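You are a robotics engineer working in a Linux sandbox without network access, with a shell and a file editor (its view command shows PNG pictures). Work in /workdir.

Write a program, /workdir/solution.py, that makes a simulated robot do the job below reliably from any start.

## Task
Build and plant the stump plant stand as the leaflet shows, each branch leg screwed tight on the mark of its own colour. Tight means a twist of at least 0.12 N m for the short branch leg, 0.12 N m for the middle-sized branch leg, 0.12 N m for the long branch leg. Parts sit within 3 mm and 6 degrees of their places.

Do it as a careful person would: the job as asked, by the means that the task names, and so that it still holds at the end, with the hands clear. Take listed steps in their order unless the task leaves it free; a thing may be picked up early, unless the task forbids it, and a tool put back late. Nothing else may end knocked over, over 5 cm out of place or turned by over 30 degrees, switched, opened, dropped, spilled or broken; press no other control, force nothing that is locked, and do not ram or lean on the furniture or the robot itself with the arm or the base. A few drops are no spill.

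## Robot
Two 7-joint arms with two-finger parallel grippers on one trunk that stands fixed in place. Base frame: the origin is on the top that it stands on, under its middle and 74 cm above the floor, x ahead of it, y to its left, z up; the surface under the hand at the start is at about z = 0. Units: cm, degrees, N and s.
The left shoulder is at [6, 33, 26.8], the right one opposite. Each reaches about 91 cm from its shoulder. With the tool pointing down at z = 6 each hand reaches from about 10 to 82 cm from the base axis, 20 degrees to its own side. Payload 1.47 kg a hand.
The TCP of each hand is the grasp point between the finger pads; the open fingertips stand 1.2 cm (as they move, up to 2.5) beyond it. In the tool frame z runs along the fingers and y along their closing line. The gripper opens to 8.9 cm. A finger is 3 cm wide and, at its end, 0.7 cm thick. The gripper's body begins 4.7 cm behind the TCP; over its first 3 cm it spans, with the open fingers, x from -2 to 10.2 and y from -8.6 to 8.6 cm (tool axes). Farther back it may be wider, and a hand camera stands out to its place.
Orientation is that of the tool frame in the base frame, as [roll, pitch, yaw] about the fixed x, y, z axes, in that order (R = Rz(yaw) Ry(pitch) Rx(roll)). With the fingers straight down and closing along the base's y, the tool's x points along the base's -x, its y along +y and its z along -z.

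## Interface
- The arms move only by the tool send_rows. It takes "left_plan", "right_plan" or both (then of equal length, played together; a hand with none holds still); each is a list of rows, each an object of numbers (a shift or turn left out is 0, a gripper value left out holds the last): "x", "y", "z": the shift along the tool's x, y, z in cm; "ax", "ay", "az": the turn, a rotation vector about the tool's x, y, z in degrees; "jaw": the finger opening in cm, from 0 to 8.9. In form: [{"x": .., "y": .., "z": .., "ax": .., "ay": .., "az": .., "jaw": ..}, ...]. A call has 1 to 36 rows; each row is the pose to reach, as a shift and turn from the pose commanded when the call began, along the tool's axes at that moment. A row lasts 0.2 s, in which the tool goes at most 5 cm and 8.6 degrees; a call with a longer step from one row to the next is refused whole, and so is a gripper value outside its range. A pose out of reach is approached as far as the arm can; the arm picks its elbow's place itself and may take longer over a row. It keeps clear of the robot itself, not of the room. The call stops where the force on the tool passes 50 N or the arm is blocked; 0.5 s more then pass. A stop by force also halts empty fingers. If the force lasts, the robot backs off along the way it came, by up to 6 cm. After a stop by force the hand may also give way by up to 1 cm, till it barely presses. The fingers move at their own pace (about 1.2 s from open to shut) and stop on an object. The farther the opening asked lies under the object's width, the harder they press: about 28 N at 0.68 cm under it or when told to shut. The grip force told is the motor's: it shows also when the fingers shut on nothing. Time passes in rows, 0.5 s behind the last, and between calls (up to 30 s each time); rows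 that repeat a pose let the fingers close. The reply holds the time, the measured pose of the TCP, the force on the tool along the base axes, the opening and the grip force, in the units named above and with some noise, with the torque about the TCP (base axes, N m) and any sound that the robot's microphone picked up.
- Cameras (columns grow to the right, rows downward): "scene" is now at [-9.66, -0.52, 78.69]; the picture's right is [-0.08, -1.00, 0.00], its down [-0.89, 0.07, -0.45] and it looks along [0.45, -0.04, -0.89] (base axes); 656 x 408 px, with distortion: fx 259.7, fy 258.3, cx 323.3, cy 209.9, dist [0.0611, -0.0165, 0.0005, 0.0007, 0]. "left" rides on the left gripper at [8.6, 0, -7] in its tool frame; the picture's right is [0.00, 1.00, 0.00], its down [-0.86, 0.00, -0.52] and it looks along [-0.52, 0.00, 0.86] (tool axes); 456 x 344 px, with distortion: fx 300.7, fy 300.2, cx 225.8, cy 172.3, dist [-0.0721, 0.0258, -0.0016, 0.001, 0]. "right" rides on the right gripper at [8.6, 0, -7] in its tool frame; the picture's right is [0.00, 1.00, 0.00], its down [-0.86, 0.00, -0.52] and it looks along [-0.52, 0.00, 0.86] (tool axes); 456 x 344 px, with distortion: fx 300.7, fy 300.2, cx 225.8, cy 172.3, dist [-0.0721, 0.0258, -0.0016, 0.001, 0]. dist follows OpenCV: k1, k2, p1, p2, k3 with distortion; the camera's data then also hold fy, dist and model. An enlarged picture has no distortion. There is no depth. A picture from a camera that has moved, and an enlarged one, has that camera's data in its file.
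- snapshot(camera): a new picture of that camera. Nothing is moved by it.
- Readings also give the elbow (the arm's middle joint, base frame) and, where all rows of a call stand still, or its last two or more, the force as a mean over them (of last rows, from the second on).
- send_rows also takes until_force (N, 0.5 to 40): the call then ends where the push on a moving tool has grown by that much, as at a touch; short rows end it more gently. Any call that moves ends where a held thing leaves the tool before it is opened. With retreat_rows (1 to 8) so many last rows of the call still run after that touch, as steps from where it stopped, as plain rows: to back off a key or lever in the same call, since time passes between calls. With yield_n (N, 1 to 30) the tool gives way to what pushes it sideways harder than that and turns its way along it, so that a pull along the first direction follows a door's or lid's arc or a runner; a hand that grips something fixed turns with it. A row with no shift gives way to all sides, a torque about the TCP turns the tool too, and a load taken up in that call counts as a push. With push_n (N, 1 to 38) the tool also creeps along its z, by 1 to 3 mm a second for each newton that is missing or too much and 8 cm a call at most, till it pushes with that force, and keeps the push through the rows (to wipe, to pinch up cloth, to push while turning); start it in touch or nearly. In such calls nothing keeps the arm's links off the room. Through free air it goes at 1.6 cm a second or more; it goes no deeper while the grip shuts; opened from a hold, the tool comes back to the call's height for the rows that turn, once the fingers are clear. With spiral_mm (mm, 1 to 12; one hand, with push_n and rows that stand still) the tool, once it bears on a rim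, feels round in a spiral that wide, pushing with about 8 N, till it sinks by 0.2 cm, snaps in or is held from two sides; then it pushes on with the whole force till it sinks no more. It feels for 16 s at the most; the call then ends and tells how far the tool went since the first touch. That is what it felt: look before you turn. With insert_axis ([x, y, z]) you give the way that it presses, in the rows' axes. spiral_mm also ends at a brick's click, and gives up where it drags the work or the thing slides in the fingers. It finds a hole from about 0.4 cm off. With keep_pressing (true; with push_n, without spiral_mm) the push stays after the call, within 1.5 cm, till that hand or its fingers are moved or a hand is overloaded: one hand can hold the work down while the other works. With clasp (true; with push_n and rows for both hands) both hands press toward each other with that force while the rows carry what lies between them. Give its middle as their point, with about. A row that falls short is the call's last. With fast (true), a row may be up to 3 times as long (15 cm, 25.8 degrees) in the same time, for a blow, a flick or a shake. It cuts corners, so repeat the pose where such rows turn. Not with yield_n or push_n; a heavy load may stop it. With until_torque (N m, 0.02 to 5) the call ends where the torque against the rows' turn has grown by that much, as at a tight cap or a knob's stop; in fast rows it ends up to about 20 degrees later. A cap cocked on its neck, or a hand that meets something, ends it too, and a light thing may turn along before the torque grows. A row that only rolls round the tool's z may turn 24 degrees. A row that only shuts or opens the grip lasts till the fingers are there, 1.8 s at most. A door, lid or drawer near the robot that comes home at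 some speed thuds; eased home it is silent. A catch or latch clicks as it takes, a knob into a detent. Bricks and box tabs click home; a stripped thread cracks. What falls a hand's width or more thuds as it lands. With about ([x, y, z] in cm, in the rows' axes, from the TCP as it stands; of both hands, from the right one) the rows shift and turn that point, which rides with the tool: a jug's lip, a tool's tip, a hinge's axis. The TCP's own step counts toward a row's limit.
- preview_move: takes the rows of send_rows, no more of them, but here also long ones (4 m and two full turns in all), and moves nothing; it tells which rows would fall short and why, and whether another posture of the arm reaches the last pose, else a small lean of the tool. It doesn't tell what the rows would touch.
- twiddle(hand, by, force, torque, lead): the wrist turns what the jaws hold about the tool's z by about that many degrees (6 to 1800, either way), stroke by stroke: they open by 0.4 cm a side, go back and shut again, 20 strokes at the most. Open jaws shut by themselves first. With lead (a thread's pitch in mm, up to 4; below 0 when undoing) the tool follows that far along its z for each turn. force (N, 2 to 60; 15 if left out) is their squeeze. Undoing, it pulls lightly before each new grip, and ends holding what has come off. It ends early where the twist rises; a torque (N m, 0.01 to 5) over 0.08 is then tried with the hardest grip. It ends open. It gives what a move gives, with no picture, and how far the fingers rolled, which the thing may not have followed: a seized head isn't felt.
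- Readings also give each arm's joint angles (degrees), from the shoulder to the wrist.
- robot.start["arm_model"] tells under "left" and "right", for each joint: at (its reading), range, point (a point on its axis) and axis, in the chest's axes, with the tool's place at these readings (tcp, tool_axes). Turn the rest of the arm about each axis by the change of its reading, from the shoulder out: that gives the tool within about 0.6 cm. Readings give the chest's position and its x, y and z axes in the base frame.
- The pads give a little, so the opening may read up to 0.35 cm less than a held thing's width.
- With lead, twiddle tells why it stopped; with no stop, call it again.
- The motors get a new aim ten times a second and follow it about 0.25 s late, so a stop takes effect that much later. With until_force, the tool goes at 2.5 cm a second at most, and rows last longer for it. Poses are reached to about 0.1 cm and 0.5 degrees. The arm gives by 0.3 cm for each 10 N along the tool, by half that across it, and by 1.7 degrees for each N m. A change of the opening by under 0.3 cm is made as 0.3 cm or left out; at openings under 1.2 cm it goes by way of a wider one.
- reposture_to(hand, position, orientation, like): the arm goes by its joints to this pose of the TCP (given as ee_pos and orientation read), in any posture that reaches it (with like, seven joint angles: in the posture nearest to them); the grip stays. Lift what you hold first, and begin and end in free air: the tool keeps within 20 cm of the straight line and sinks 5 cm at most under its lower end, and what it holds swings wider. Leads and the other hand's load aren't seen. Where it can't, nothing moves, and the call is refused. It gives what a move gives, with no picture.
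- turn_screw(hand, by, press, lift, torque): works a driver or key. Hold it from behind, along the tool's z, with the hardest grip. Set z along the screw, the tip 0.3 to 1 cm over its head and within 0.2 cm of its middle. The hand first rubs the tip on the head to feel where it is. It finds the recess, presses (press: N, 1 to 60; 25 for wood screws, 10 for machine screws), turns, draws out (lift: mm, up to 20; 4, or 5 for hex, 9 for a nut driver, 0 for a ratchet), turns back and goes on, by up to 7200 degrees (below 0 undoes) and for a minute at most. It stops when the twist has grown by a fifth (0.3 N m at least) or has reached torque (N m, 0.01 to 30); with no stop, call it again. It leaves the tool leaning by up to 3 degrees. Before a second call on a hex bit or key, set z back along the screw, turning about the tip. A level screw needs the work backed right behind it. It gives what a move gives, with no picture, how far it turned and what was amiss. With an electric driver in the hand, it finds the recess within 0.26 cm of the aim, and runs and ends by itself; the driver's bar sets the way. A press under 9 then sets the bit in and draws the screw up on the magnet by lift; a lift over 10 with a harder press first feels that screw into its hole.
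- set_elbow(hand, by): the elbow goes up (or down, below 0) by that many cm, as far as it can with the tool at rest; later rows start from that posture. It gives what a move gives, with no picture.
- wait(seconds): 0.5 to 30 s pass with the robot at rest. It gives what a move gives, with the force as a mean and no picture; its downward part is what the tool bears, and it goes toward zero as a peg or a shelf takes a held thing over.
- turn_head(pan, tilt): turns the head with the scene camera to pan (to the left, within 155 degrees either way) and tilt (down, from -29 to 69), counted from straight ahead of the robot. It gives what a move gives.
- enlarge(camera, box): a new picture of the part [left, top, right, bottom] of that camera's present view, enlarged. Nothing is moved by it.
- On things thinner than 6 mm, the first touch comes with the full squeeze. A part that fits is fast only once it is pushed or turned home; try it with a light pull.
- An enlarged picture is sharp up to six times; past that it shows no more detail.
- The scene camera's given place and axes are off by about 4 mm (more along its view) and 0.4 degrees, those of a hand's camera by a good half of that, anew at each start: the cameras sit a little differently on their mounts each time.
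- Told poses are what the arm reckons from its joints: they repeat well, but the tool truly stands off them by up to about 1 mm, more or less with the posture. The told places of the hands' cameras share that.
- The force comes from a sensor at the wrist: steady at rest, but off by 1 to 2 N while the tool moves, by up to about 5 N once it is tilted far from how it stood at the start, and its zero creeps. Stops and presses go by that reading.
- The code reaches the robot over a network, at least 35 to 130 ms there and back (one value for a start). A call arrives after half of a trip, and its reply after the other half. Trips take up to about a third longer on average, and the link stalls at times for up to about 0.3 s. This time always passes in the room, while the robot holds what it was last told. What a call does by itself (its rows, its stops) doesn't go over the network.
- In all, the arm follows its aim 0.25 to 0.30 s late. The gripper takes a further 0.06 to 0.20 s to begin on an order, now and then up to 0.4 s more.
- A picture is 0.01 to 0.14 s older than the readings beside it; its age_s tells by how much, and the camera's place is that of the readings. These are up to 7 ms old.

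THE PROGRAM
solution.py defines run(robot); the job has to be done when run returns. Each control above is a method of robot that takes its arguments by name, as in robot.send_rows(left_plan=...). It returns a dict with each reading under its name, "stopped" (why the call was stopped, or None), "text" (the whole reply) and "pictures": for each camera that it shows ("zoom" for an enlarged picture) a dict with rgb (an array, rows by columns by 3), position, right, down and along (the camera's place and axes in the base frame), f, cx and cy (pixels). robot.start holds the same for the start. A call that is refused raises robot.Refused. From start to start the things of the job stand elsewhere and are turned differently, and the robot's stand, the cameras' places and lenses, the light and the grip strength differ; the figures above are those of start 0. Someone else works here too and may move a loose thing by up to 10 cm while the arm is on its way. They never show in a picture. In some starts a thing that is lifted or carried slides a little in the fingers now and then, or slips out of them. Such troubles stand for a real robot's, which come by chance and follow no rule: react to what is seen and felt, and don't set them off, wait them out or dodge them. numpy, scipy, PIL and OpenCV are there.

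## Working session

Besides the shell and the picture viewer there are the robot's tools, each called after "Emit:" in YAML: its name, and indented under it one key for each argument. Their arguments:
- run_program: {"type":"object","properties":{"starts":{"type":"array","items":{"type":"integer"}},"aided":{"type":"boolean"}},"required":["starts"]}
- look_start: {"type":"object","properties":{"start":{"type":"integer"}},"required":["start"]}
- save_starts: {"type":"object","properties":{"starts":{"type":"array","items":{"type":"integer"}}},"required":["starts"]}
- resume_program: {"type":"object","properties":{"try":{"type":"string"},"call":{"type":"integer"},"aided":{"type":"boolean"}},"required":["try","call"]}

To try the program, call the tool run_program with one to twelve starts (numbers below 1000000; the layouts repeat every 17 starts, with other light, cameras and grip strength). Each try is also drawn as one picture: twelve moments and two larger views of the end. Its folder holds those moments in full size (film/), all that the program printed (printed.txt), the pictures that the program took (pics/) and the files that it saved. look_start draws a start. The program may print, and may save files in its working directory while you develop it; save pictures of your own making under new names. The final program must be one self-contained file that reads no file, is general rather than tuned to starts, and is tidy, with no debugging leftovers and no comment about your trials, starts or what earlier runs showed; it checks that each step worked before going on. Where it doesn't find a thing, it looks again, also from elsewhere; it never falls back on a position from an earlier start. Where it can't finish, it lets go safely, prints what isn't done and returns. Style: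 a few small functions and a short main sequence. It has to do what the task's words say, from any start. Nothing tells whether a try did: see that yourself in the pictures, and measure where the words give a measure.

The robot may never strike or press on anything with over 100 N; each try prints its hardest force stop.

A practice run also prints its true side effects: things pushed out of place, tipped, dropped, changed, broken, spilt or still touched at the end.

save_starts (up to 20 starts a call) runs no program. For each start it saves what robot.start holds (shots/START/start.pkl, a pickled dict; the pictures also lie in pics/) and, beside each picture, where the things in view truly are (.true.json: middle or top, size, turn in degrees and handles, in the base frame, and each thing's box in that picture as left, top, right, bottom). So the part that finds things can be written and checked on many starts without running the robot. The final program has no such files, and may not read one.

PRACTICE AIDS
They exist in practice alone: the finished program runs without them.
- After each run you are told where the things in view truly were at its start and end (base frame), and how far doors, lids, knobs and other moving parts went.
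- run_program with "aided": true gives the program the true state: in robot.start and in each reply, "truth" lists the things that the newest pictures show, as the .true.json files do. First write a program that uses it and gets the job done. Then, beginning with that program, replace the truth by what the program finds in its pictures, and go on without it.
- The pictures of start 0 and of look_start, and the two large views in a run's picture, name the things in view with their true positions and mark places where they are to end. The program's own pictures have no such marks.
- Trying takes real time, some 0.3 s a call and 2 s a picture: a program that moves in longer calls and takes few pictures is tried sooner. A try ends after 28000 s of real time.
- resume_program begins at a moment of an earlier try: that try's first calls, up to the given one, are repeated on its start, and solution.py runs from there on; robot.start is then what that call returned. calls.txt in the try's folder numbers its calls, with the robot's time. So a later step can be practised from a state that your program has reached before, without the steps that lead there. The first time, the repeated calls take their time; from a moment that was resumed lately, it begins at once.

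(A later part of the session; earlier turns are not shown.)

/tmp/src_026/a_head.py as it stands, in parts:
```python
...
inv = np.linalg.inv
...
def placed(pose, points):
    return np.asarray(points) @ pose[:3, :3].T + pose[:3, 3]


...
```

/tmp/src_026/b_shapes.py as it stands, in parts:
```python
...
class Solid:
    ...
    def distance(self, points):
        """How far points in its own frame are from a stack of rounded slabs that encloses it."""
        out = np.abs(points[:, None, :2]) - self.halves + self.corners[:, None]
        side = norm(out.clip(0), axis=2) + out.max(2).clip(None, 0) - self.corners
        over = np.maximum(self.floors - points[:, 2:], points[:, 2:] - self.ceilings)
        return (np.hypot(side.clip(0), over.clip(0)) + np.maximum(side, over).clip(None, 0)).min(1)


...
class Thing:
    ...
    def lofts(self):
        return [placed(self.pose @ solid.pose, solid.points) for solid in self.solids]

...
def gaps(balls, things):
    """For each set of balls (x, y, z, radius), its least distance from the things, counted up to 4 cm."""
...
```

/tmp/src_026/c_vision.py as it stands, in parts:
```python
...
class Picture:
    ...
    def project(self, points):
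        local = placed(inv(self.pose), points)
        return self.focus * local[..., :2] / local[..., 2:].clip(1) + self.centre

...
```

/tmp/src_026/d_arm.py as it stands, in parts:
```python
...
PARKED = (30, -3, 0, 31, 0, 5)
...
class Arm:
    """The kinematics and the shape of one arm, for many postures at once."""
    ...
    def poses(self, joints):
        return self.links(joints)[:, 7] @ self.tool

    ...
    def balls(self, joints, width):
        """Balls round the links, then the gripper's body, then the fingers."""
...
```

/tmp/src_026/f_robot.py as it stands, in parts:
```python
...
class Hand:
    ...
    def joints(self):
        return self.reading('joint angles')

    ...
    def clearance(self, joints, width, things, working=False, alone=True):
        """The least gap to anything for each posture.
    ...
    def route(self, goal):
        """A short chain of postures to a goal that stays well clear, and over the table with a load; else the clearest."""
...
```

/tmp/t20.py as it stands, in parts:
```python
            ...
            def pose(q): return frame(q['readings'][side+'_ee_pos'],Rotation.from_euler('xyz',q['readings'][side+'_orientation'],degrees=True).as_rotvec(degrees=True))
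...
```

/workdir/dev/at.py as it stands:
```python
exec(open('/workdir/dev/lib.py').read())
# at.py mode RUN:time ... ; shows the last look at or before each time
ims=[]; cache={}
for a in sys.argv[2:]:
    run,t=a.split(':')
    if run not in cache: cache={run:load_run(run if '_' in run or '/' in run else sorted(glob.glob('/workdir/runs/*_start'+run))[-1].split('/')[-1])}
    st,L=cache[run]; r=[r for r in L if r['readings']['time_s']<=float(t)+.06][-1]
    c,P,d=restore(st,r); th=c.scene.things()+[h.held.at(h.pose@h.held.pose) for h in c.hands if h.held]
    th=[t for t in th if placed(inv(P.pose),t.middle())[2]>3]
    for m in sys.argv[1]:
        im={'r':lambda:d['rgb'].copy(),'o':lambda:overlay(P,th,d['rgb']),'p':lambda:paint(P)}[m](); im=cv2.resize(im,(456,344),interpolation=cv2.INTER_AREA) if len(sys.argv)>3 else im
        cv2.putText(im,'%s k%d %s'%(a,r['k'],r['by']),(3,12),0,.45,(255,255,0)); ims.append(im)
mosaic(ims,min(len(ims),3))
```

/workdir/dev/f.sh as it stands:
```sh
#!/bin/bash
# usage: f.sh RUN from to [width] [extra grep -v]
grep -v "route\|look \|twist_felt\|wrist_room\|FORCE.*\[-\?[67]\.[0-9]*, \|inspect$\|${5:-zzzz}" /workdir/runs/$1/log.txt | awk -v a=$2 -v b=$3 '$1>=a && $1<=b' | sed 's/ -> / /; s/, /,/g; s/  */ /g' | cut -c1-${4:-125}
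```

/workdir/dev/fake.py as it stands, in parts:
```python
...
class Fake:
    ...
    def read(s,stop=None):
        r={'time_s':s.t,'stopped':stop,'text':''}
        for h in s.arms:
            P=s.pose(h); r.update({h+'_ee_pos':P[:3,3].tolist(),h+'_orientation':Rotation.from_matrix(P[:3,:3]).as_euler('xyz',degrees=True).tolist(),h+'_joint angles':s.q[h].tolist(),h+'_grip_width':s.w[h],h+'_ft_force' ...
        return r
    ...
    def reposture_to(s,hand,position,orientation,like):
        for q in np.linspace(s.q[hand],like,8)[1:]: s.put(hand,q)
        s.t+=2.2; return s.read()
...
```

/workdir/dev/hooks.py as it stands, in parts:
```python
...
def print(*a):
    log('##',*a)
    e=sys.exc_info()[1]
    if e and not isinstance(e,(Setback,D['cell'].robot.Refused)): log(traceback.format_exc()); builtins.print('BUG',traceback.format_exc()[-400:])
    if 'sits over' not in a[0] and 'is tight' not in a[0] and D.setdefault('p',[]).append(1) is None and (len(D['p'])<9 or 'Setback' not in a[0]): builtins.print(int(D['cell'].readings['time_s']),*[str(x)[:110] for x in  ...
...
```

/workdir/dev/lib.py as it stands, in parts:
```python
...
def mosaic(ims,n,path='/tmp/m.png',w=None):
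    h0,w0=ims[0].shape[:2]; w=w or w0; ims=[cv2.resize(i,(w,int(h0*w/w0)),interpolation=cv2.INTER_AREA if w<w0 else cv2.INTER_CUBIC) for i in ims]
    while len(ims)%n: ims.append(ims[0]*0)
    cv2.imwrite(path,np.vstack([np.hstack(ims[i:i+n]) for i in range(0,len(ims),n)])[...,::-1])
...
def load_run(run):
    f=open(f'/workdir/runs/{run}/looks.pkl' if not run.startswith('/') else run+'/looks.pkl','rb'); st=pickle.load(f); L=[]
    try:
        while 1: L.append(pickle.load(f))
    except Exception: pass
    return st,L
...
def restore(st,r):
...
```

```bash
cd /workdir && sed -n 648,668p runs/026_start37/calls.txt | tr '\n' ';'; echo; cat > /tmp/t35.py <<'E'
exec(open('/workdir/dev/lib.py').read())
st,L=load_run('026_start37')
for r in L:
    tr=[(t['centre'],t['yaw']) for t in r['readings'].get('truth') or [] if 'leaf' in t['name']]
    if tr: print(r['k'],r['readings']['time_s'],tr)
c,P,d=restore(st,L[86]); h=c.hands[0]; c.hands[1].parked=True
print(h.joints,h.pose[:3,3])
ch=h.route(np.r_[PARKED,113.]); print(ch.round())
for a,b in zip(ch,ch[1:]):
    path=np.linspace(a,b,9); print(h.arm.poses(path)[:,:3,3].round().tolist()); print(h.clearance(path,h.width,[]).round(1), gaps(h.arm.balls(path,h.width),c.scene.furniture[1:2]).round(1))
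c,P,d=restore(st,L[87]); h=c.hands[1]
path=np.linspace(np.r_[PARKED,3],h.joints,12); print(h.joints); print(h.arm.poses(path)[:,:3,3].round().tolist()); print(gaps(h.arm.balls(path,h.width),c.scene.furniture[1:2]).round(1))
E
python3 /tmp/t35.py; ls runs/026_start37/film
```

```text
648 1056.3 s reposture_to;649 1057.9 s reposture_to;650 1059.5 s reposture_to;651 1061.1 s reposture_to;652 1065.1 s reposture_to;653 1067.0 s reposture_to;654 1068.9 s reposture_to;655 1071.6 s reposture_to;656 1071.7 s enlarge;657 1082.1 s reposture_to;658 1083.7 s reposture_to;659 1085.3 s reposture_to;660 1087.1 s reposture_to;661 1089.7 s reposture_to;662 1091.6 s reposture_to;663 1091.7 s enlarge;664 1098.8 s reposture_to;665 1098.9 s enlarge;666 1104.6 s send_rows;667 1105.5 s send_rows;668 1106.7 s send_rows;
[ 63.6 -24.7 -54.9 155.5 122.8 -48.1 113.1] [30.96 43.95 12.2 ]
[[ 64. -25. -55. 156. 123. -48. 113.]
 [ 80. -14.  -1. 128. 107. -91. 171.]
 [ 30.  -3.   0.  31.   0.   5. 113.]]
[[31.0, 44.0, 12.0], [34.0, 43.0, 16.0], [37.0, 40.0, 21.0], [39.0, 37.0, 25.0], [40.0, 33.0, 30.0], [40.0, 29.0, 34.0], [39.0, 24.0, 38.0], [37.0, 20.0, 42.0], [33.0, 16.0, 46.0]]
[2.7 1.2 4.  4.  4.  4.  4.  4.  4. ] [4. 4. 4. 4. 4. 4. 4. 4. 4.]
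[[33.0, 16.0, 46.0], [40.0, 12.0, 55.0], [44.0, 10.0, 67.0], [45.0, 10.0, 80.0], [43.0, 12.0, 92.0], [39.0, 15.0, 101.0], [33.0, 18.0, 108.0], [28.0, 20.0, 113.0], [23.0, 23.0, 115.0]]
[4. 4. 4. 4. 4. 4. 4. 4. 4.] [4. 4. 4. 4. 4. 4. 4. 4. 4.]
[  6.3  59.5  -0.7  47.9  21.3  66.8 103.6]
[[23.0, -23.0, 115.0], [35.0, -18.0, 111.0], [46.0, -14.0, 105.0], [56.0, -11.0, 97.0], [65.0, -10.0, 88.0], [72.0, -9.0, 77.0], [78.0, -9.0, 66.0], [81.0, -10.0, 55.0], [83.0, -12.0, 43.0], [83.0, -14.0, 32.0], [82.0, -16.0, 21.0], [78.0, -18.0, 12.0]]
[4.  4.  4.  4.  4.  4.  4.  4.  4.  4.  4.  3.5]
00_0s.png
01_62s.png
02_129s.png
03_212s.png
04_367s.png
05_565s.png
06_779s.png
07_1013s.png
08_1252s.png
09_1543s.png
10_1910s.png
11_2334s.png
```

View /workdir/runs/026_start37/film.png

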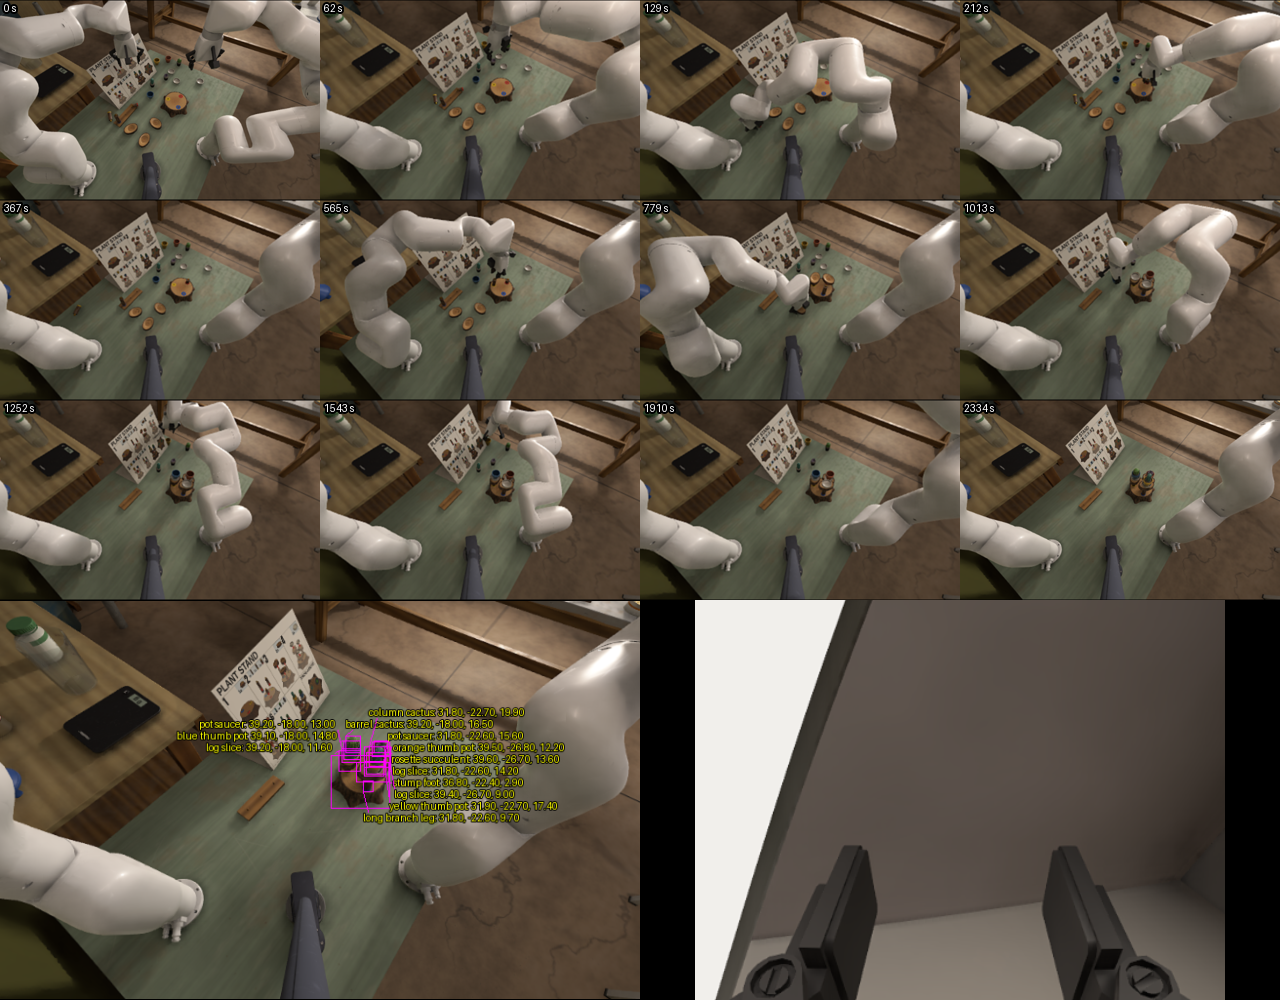

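```bash
cd /workdir && cp solution.py /tmp/solution_026.py && cat src/a_head.py src/b_shapes.py src/c_colours.py src/c_vision.py src/d_arm.py > solution.py && cat >> solution.py <<'E'

def run(robot):
    arm=Arm(robot.start,'right') if 'arm_model' in robot.start else None
    def show(r,tag):
        r=robot.snapshot(camera='scene'); cv2.imwrite(tag+'.png',r['pictures']['scene']['rgb'][...,::-1])
        print(tag,r.get('time_s'),[(t['name'],t['centre']) for t in r.get('truth') or [] if 'leaf' in t['name'] or 'yellow th' in t['name']])
    show(None,'a')
    start=np.array(robot.start['right_joint angles']); goal=np.array([6,60,1,48,19,67,104.])
    for k,g in enumerate(np.linspace(start,goal,3)[1:]):
        pose=arm.poses(g[None])[0]
        r=robot.reposture_to(hand='right',position=pose[:3,3].tolist(),orientation=Rotation.from_matrix(pose[:3,:3]).as_euler('xyz',degrees=True).tolist(),like=g.tolist())
        show(r,'b%d'%k)
E
```

```text
(no output)
```

Emit:
resume_program:
  try: "026_start37"
  call: 660
  aided: true

```text
start 37: the program ran to its end; ended at 1094 s after 5 calls; force stops 1, the hardest at 50 N; side effects: none; picture: runs/027_start37/film.png
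truly, at the start (base frame, cm): stump foot middle [37.0, -22.6, 2.9], turned 34.0 degrees; log slice middle [25.7, -7.4, 1.0], turned 36.0 degrees; pot saucer middle [66.4, -27.3, 0.8], turned -98.0 degrees; orange thumb pot middle [79.2, -27.9, 2.1], turned -45.0 degrees; rosette succulent middle [60.4, -21.8, 2.9], turned -22.0 degrees; log slice middle [16.9, 0.8, 1.0], turned -39.0 degrees; pot saucer middle [56.3, -28.9, 0.8], turned 123.0 degrees; blue thumb pot middle [46.1, -7.5, 2.1], turned -169.0 degrees; barrel cactus middle [73.2, -35.3, 3.2], turned -159.0 degrees; log slice middle [25.0, 7.7, 1.0], turned -74.0 degrees; pot saucer middle [52.6, -45.7, 0.8], turned 155.0 degrees; yellow thumb pot middle [78.3, -18.2, 2.1], turned 24.0 degrees; column cactus middle [55.7, -10.6, 4.0], turned 174.0 degrees; short branch leg middle [40.3, 3.6, 2.3], turned -174.0 degrees; middle-sized branch leg middle [35.4, 19.6, 1.1], turned -172.0 degrees; long branch leg middle [31.0, 14.2, 5.9], turned -45.0 degrees
truly, at the end (base frame, cm): stump foot middle [36.8, -22.4, 2.9], turned 32.0 degrees; log slice middle [31.8, -22.6, 14.2], turned -92.0 degrees; pot saucer middle [31.8, -22.6, 15.6], turned -111.0 degrees; orange thumb pot middle [39.5, -26.8, 12.2], turned 76.0 degrees; rosette succulent middle [60.4, -21.8, 2.9], turned -22.0 degrees; log slice middle [39.2, -18.0, 11.6], turned -28.0 degrees; pot saucer middle [39.4, -26.7, 10.4], turned 69.0 degrees; blue thumb pot middle [39.1, -18.0, 14.8], turned 147.0 degrees; barrel cactus middle [73.2, -35.3, 3.2], turned -159.0 degrees; log slice middle [39.4, -26.7, 9.0], turned -149.0 degrees; pot saucer middle [39.2, -18.0, 13.0], turned -46.0 degrees; yellow thumb pot middle [78.7, -18.4, 2.1],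 turned 19.0 degrees; column cactus middle [55.7, -10.6, 4.0], turned 174.0 degrees; long branch leg middle [31.8, -22.6, 9.7], turned -64.0 degrees; plant stand leaflet middle [65.3, 0.4, 13.3], turned -43.0 degrees
a None [('yellow thumb pot', [78.3, -18.3, 2.1])]
b0 None [('yellow thumb pot', [78.3, -18.3, 2.1])]
b1 None [('yellow thumb pot', [78.7, -18.4, 2.1]), ('plant stand leaflet', [65.3, 0.4, 13.3])]
```

```bash
cd /workdir && cp /tmp/solution_026.py solution.py && ls runs/027_start37 && tail -6 runs/027_start37/calls.txt && python3 -c "
import cv2,numpy as np
ims=[cv2.imread('/workdir/runs/027_start37/%s.png'%k)[0:260,150:550] for k in ('a','b0','b1')]
cv2.imwrite('/tmp/m.png',np.hstack(ims))"
```

```text
a.png
b0.png
b1.png
calls.txt
film
film.png
pics
printed.txt
solution.py
660 1089.9 s reposture_to
661 1090.0 s snapshot
662 1091.8 s reposture_to
663 1091.9 s snapshot
664 1093.8 s reposture_to
665 1093.9 s snapshot
```

View /tmp/m.png

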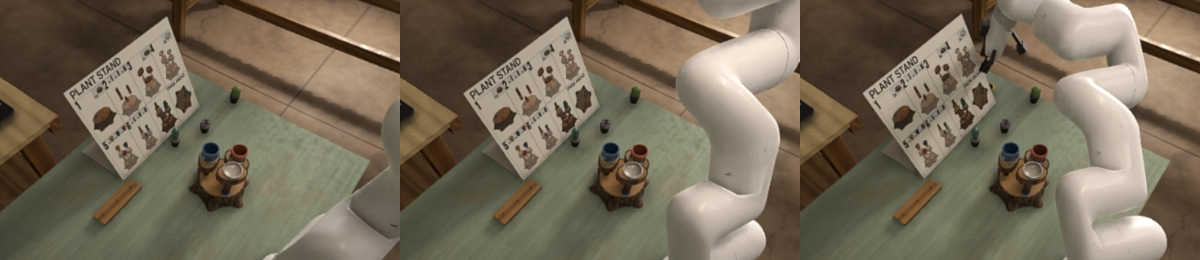

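```bash
cd /workdir && cat > /tmp/t36.py <<'E'
exec(open('/workdir/dev/lib.py').read())
st,L=load_run('026_start37'); ims=[]
for k in (82,83,84,85,86,87):
    r=L[k]; c,P,d=restore(st,r); lf=c.scene.furniture[1]
    im=d['rgb'].copy()
    for pts in lf.lofts():
        q=pts[[0,-1 if len(pts)==2 else 0]][:,4::8]
        for s in range(4):
            for (p,w) in ((q[0,s],q[1,s]),(q[0,s],q[0,s-1]),(q[1,s],q[1,s-1])):
                l=np.linspace(p[:3],w[:3],60); l=l[placed(inv(P.pose),l)[:,2]>1]
                for u in P.project(l).astype(int): cv2.circle(im,tuple(u.tolist()),1,(255,0,255),-1)
    cv2.putText(im,'%.0f'%r['readings']['time_s'],(5,30),0,1,(255,255,0),2)
    ims.append(cv2.resize(im,(456,344)))
mosaic(ims,3,w=400)
E
python3 /tmp/t36.py; ls runs/027_start37/film; sed -n 645,660p runs/027_start37/calls.txt | tr '\n' ';'
```

```text
00_0s.png
01_49s.png
02_100s.png
03_145s.png
04_212s.png
05_305s.png
06_409s.png
07_565s.png
08_779s.png
09_962s.png
10_1090s.png
11_1094s.png
645 1050.7 s reposture_to;646 1050.8 s enlarge;647 1056.0 s reposture_to;648 1058.0 s reposture_to;649 1060.3 s reposture_to;650 1062.0 s reposture_to;651 1063.6 s reposture_to;652 1067.7 s reposture_to;653 1069.5 s reposture_to;654 1071.4 s reposture_to;655 1074.1 s reposture_to;656 1074.2 s enlarge;657 1084.7 s reposture_to;658 1086.3 s reposture_to;659 1088.1 s reposture_to;660 1089.9 s reposture_to;
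```

View /tmp/m.png

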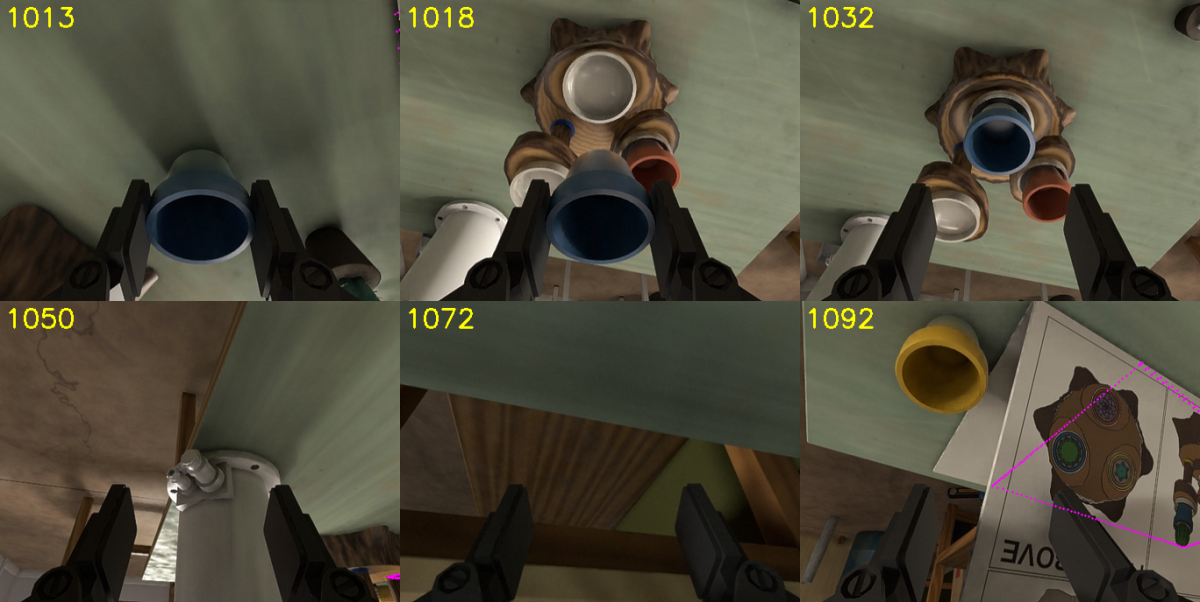

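```bash
cd /workdir && cat > /tmp/t37.py <<'E'
exec(open('/workdir/dev/lib.py').read())
st,L=load_run('026_start37')
c,P,d=restore(st,L[86]); h=c.hands[0]; c.hands[1].parked=True
view_j=h.joints.copy(); lf=c.scene.furniture[1]
def dist(path):
    b=h.arm.balls(path,h.width); fl=b.reshape(-1,4)
    return np.min([s.distance(placed(inv(lf.pose@s.pose),fl[:,:3]))-fl[:,3] for s in lf.solids],0).reshape(b.shape[:2]).min(1)
for way in ('in','out'):
  for seed in range(8):
    c.random=np.random.default_rng(seed); c.tries=seed%3
    c.readings['left_joint angles']=[30,-3,0,31,0,5,-56] if way=='in' else view_j
    ch=h.route(np.array([67,-28,-58,156,120,-51,116.]) if way=='in' else np.r_[PARKED,113.])
    stages=np.vstack([np.linspace(a,b,int(np.abs(b-a)[:6].max()/60)+2)[1:] for a,b in zip(ch,ch[1:])])
    print(way,len(stages),ch[1:-1].round().tolist(),min(dist(np.linspace(a,b,30)).min() for a,b in zip(ch,ch[1:])).round(1))
E
python3 /tmp/t37.py; grep -n "route left" runs/026_start37/log.txt | tail -4
```

```text
in 3 [[82.0, -16.0, -3.0, 129.0, 106.0, -91.0, 116.0]] 10.1
1100:2109.1  route left 2 vias [13.0, -24.0, -0.0, 139.0, -6.0, 84.0, -15.0]
1108:2117.0  route left 2 vias [13.0, -24.0, -0.0, 139.0, -6.0, 84.0, -15.0]
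1111:2127.7  route left 1 vias [41.0, -12.0, 0.0, 120.0, -0.0, 72.0, -109.0]
1115:2134.2  route left 1 vias [30.0, -3.0, 0.0, 31.0, 0.0, 5.0, -110.0]Traceback (most recent call last):
  File "/tmp/t37.py", line 12, in <module>
    ch=h.route(np.array([67,-28,-58,156,120,-51,116.]) if way=='in' else np.r_[PARKED,113.])
  File "/workdir/src/f_robot.py", line 220, in route
    raise Changed(f'the {self.side} arm has no clear way')
Changed: the left arm has no clear way
```

```bash
cd /workdir && for s in 34 35 36 37 38 39 40 41 43 46 47 48; do echo "== $s: $(grep -c 'admit' runs/026_start$s/log.txt) admits"; grep "admit" runs/026_start$s/log.txt | awk '{ if (match($0,/err \[[^]]*\]/)) { s=substr($0,RSTART+5,RLENGTH-6); split(s,a,", "); if (a[1]*a[1]+a[2]*a[2]>9) print } else print }' | cut -c1-100 | sed 's/  */ /g' | head -8; done
```

```text
== 34: 48 admits
 64.2 admit middle leg 0.66 [24,3] L90 err [1.84, -11.29, 0.05] lean 90/90 dyaw -27.9
 349.0 admit middle leg 0.32 [38,-17] L90 err [-9.92, -3.68, -2.25] lean 90/180 dyaw -41.8
 354.3 admit middle leg 0.36 [35,-24] L90 err [-13.74, -10.63, -2.25] lean 90/180 dyaw -89.3
 363.5 admit middle leg 0.31 [34,-25] err [-14.74, -11.59, -0.05] lean 0/180
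 371.9 admit middle leg 0.37 [36,-21] L90 z5.0 err [-11.81, -7.23, 2.75] lean 90/180 dyaw 63.3
 417.9 admit middle leg 0.33 [37,-21] L90 err [-10.85, -7.64, -2.25] lean 90/180 dyaw 61.2
 428.0 admit yellow pot 0.80 [49,-9] err [-13.01, 30.79, -0.05] lean 0/0
 455.5 admit middle leg 0.39 [37,-21] L90 err [-10.81, -7.57, -2.25] lean 90/180 dyaw 55.7
== 35: 2 admits
 73.6 admit strip 0.60 [35,10] 
== 36: 18 admits
 316.5 admit middle leg 0.36 [25,-21] L90 err [14.22, -31.37, 0.05] lean 90/90 dyaw -21.8
 316.5 admit middle leg 0.57 [25,6] z1.2 err [13.89, -4.24, 3.45] lean 0/90
 421.4 admit yellow pot 0.69 [-38,19] err [-102.9, 46.72, -0.05] lean 0/0
 589.0 admit yellow pot 0.63 [-48,-1] L76 err [-112.23, 26.47, 0.0] lean 76/0 dyaw -34.8
 589.0 admit middle leg 0.60 [24,7] z1.2 err [7.48, -9.22, 3.45] lean 0/90
== 37: 14 admits
 50.8 admit yellow pot 0.65 [-8,-28] err [-86.16, -9.69, -0.05] lean 0/0
 578.8 admit yellow pot 0.68 [34,50] err [-44.16, 68.01, -0.05] lean 0/0
1049.8 admit saucer 0.67 [30,-61] err [-9.01, -34.3, -9.6] lean 0/0
1222.5 admit yellow pot 0.63 [-8,-26] L76 err [-89.35, -4.99, 0.0] lean 76/0 dyaw 86.2
1337.2 admit saucer 0.80 [38,-66] err [-0.97, -39.52, -9.6] lean 0/0
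1805.1 admit yellow pot 0.76 [-6,-28] L76 err [-87.13, -6.52, 0.0] lean 76/0 dyaw 67.9
1866.4 admit saucer 0.69 [15,-51] L180 err [-24.01, -24.79, -9.6] lean 180/0
1913.0 admit saucer 0.55 [49,6] err [9.41, 23.77, -12.2] lean 0/0
== 38: 3 admits
== 39: 1 admits
 78.3 admit barrel 0.70 [11,-43] 
== 40: 5 admits
 47.6 admit yellow pot 0.50 [2,-51] L180 err [-3.59, -0.43, -0.05] lean 180/0
== 41: 2 admits
== 43: 0 admits
== 46: 2 admits
1151.5 admit saucer 0.71 [27,-40] L180 err [-14.52, -41.09, -14.8] lean 180/0
== 47: 1 admits
== 48: 3 admits
```

```bash
cd /workdir && python3 dev/at.py ro 026_start37:50.8 026_start37:578.8 026_start37:1337.2 026_start36:421.4  026_start34:428.0 026_start46:1151.5 && python3 - <<'E'
import cv2
im=cv2.imread('/tmp/m.png'); print(im.shape)
E
```

```text
(1376, 1368, 3)
```

View /tmp/m.png

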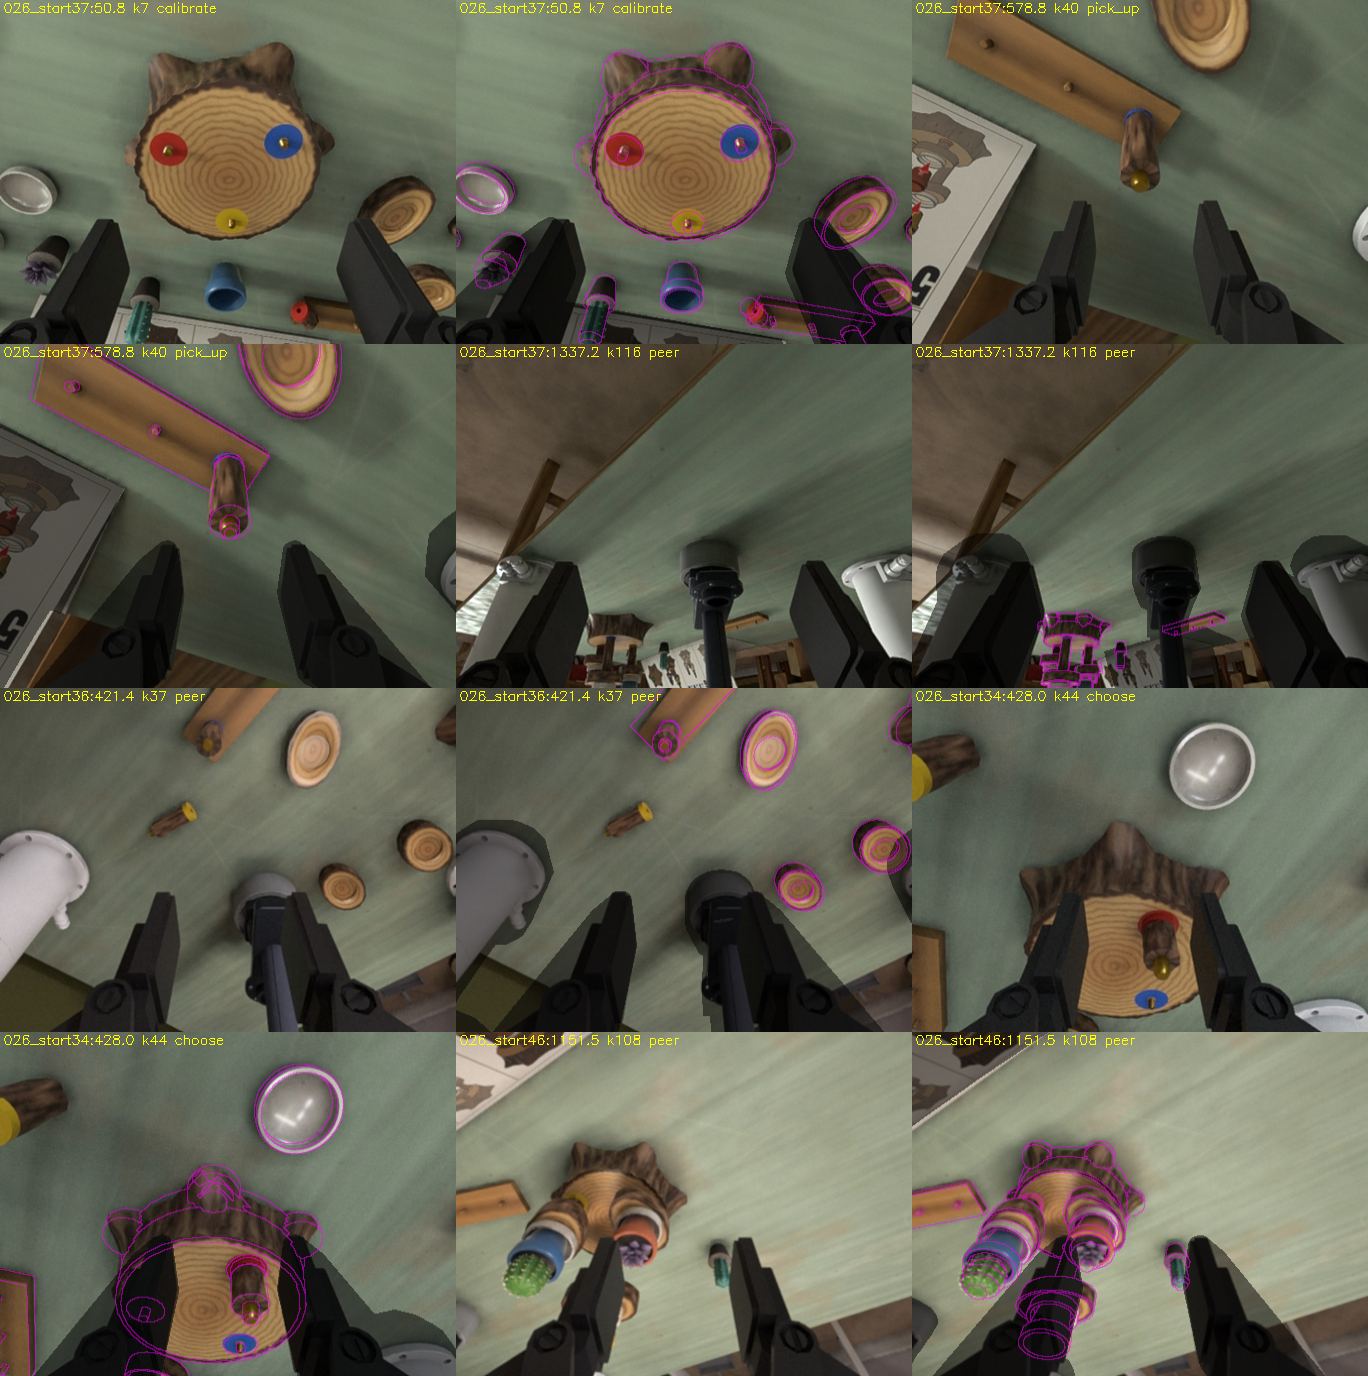

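```bash
cd /workdir && dev/f.sh 026_start34 225 350 150 "locate_stand\|under\|seat \|peer" | head -50; grep -n "##" runs/026_start34/log.txt | cut -c1-90 | sed -n 3,20p
```

```text
 231.6 close_on seeming [-0.11,0.01,0.11] [-1.21,-0.0] err [0.03,0.06,0.05] lean 90/90 dyaw -90.0
 232.9 pick_up w 2.21
 238.5 load moved [-0.03,0.01,0.08] [0.69,-0.0] w 2.21 err [-0.02,-0.02,-0.02] lean 0/1
 246.1 touch_down -0.01 off [-0.06,-0.01] [-0.3,-1.1,1.0]
 248.4 release short leg 0.60 [34,-50] tilt 40
 248.4 pick_up short leg 0.60 [34,-50] right cost 2.0 tilt -0 w 3.7
 250.5 scrutinise short leg 0.69 [34,-50] err [0.0,0.01,-0.05] lean 0/0
 258.7 close_on seeming [0.06,-0.01,0.02] [-0.57,-0.0] err [-0.0,0.01,-0.05] lean 0/0
 260.0 pick_up w 2.21
 260.0 mount right red 0
 262.4 load moved [0.07,0.01,-0.0] [-0.12,0.0] w 2.21 err [0.02,0.05,0.02] lean 0/0
 269.4 touch_down 0.43 off [-0.04,-0.03] [0.5,-0.5,0.3]
 269.4 sink True [-0.04,-0.03,0.43] [0.5,-0.5,0.3]
 273.1 release short leg 0.60 [34,-22] z5.4 tilt 0
 273.1 ## The short leg sits over the red mark.
 273.1 tighten red
 346.7 ## The short leg is tight.
 346.7 pick_up middle leg 0.60 [48,-14] right cost 0.8 tilt -0 w 3.7
 349.0 scrutinise middle leg 0.23 [48,-14] err [0.05,-0.01,-0.05] lean 0/180
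 349.0 lose middle leg 0.23 [48,-14] examine
 349.0 admit middle leg 0.32 [38,-17] L90 err [-9.92,-3.68,-2.25] lean 90/180 dyaw -41.8
154: 346.7 ## The short leg is tight.
368: 665.6 ## Setback: the middle leg did not find its seat.
376: 691.1 ## Setback: the middle leg did not find its seat.
384: 715.4 ## Setback: the middle leg did not find its seat.
474: 894.6 ## Setback: no hand can get at the middle leg.
499: 942.0 ## Setback: no hand can get at the middle leg.
589:1136.5 ## The middle leg sits over the yellow mark.
622:1225.5 ## The middle leg is tight.
640:1254.7 ## The long leg sits over the blue mark.
668:1335.2 ## The long leg is tight.
696:1394.3 ## Setback: the slice does not sit in its place.
715:1445.4 ## The slice sits over the red mark.
716:1445.4 ## Setback: no hand can get at the slice.
743:1494.3 ## The slice sits over the yellow mark.
744:1494.3 ## Setback: no hand can get at the slice.
793:1614.7 ## The slice sits over the blue mark.
813:1642.0 ## The saucer sits over the red mark.
833:1669.2 ## The saucer sits over the yellow mark.
```

```bash
cd /workdir && dev/f.sh 026_start34 20 228 170 "locate_stand\|under\|seat \|peer" | head -50; python3 - <<'E'
exec(open('/workdir/dev/lib.py').read())
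st,L=load_run('026_start34'); last=None
for r in L[:80]:
    t=[(t['centre'],t['yaw'],t['tilt']) for t in r['readings'].get('truth') or [] if 'middle' in t['name']]
    if t and t!=last: print(r['k'],r['readings']['time_s'],r['by'],t); last=t
E
```

```text
 45.1 calibrate [-0.04,-0.02,0.61,-0.01,0.06,-0.02] err [0.17,-0.05,0.0] lean 0/0 dyaw 0.4
 45.1 calibrate right
 64.2 admit middle leg 0.66 [24,3] L90 err [1.84,-11.29,0.05] lean 90/90 dyaw -27.9
 64.2 calibrate [0.16,-0.24,0.06,0.23,-0.04,-0.0] err [0.06,-0.04,0.0] lean 0/0 dyaw 0.6
 69.8 scrutinise short leg 0.69 [25,3] L90 err [0.05,-0.01,0.05] lean 90/90 dyaw -88.9
 69.8 pick_up long leg 0.56 [26,10] z1.2 right cost 1.6 tilt -0 w 3.7
 74.9 scrutinise long leg 0.56 [26,10] z1.2 err [0.03,0.03,-0.05] lean 0/0
 83.3 close_on seeming [0.08,-0.0,-0.03] [-1.05,0.0] err [0.03,0.04,-0.06] lean 0/0
 84.6 pick_up w 2.24
 88.3 load moved [0.03,0.03,-0.04] [-0.39,0.0] w 2.24 err [0.01,0.01,0.03] lean 0/0
 96.8 touch_down 0.02 off [0.01,0.02] [0.0,-0.4,0.4]
 99.2 release long leg 0.60 [28,23] tilt -0
 99.2 pick_up middle leg 0.52 [22,15] L90 right cost 7.7 tilt 20 w 3.7
 110.7 scrutinise middle leg 0.30 [21,15] L90 err [-0.5,0.2,0.05] lean 90/90 dyaw 1.8
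 110.7 lose middle leg 0.66 [24,3] L90 examine
 120.8 close_on seeming [-0.52,0.04,0.48] [2.7,0.0] err [-0.52,0.17,0.04] lean 90/90 dyaw -89.2
 122.1 pick_up w 2.21
 122.1 REFUSED reposture_to it found no way there; nothing moved
 125.4 swing right True 1 [70.0,20.0,-1.0,123.0,-49.0,64.0,43.0] [70.0,20.0,0.0,123.0,-49.0,64.0,43.0]
 128.3 swing right True 1 [60.0,22.0,-1.0,130.0,-72.0,77.0,152.0] [62.0,22.0,-3.0,130.0,-72.0,76.0,152.0]
 128.3 load moved [-0.16,-0.01,0.27] [0.69,-0.0] w 2.15 err [-0.16,0.21,0.88] lean 0/179
 133.7 touch_down 0.84 off [-0.01,0.01] [2.2,-3.9,1.0]
 136.1 release middle leg 0.60 [48,-14] z0.9 tilt -71
 136.1 pick_up slice 0.75 [22,-2] left cost 10.4 tilt -0 w 6.4
 147.5 scrutinise slice 0.78 [22,-2] err [0.14,0.03,0.0] lean 0/0 dyaw 0.9 hole 0.94
 158.1 close_on seeming [-0.07,0.04,0.15] [-0.89,0.84] err [0.05,-0.06,0.01] lean 0/0 dyaw 0.9
 160.2 pick_up w 5.81
 162.6 load moved [-0.1,-0.03,0.23] [0.06,1.64] w 5.81 err [0.08,0.01,0.19] lean 0/0 dyaw 3.3 ADOPT [0.0,1.64] err [0.08,0.01,0.19] lean 0/0 dyaw 1.7
 169.1 touch_down 0.15 off [0.01,0.02] [-0.1,-0.6,0.2]
 171.4 release slice 0.60 [17,-5] tilt 0
 171.4 pick_up short leg 0.65 [25,2] L90 left cost 11.6 tilt 33 w 3.7
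 179.1 scrutinise short leg 0.63 [25,3] L90 err [0.12,-0.0,0.05] lean 90/90 dyaw -89.6
 190.2 close_on seeming [0.07,-0.03,0.08] [-0.52,-0.0] err [0.08,-0.05,0.06] lean 90/90 dyaw -89.4
 191.4 STOP call 116 send_rows stopped in row 3 (left hand): the held thing left the tool; the commanded pose is now the measured one
 191.4 lose short leg 0.00 [25,3] L90 z7.0 act
 191.4 ## Setback: the short leg slipped out of the fingers.
 197.2 admit short leg 0.72 [24,3] L90 err [0.16,0.34,0.05] lean 90/90 dyaw 88.6
 197.2 survey slice 0.80 [14,9] | strip 0.55 [30,6] | slice 0.71 [7,-10] | orange pot 0.86 [66,-31] | blue pot 0.77 [54,-28] | yellow pot 0.92 [62,-40] | rosette 0.51 [29
 197.2 pick_up short leg 0.72 [24,3] L90 right cost 11.6 tilt -50 w 3.7
 223.8 scrutinise short leg 0.78 [24,3] L90 err [0.04,0.06,0.05] lean 90/90 dyaw -90.0
0 11.6 get_bearings [([21.8, 14.7, 1.1], -20.0, 90)]
17 120.8 close_on [([21.8, 14.7, 1.1], -109.0, 90)]
18 128.3 set_down [([46.0, -11.8, 9.5], 140.0, 179)]
19 147.5 pick_up [([48.3, -13.7, 3.4], 140.0, 180)]
77 640.1 close_on [([48.4, -13.7, 3.4], 140.0, 180)]
78 643.2 mount [([30.0, -12.0, 15.4], 148.0, 180)]
79 667.3 mount [([31.0, -10.6, 15.3], 119.0, 180)]
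```

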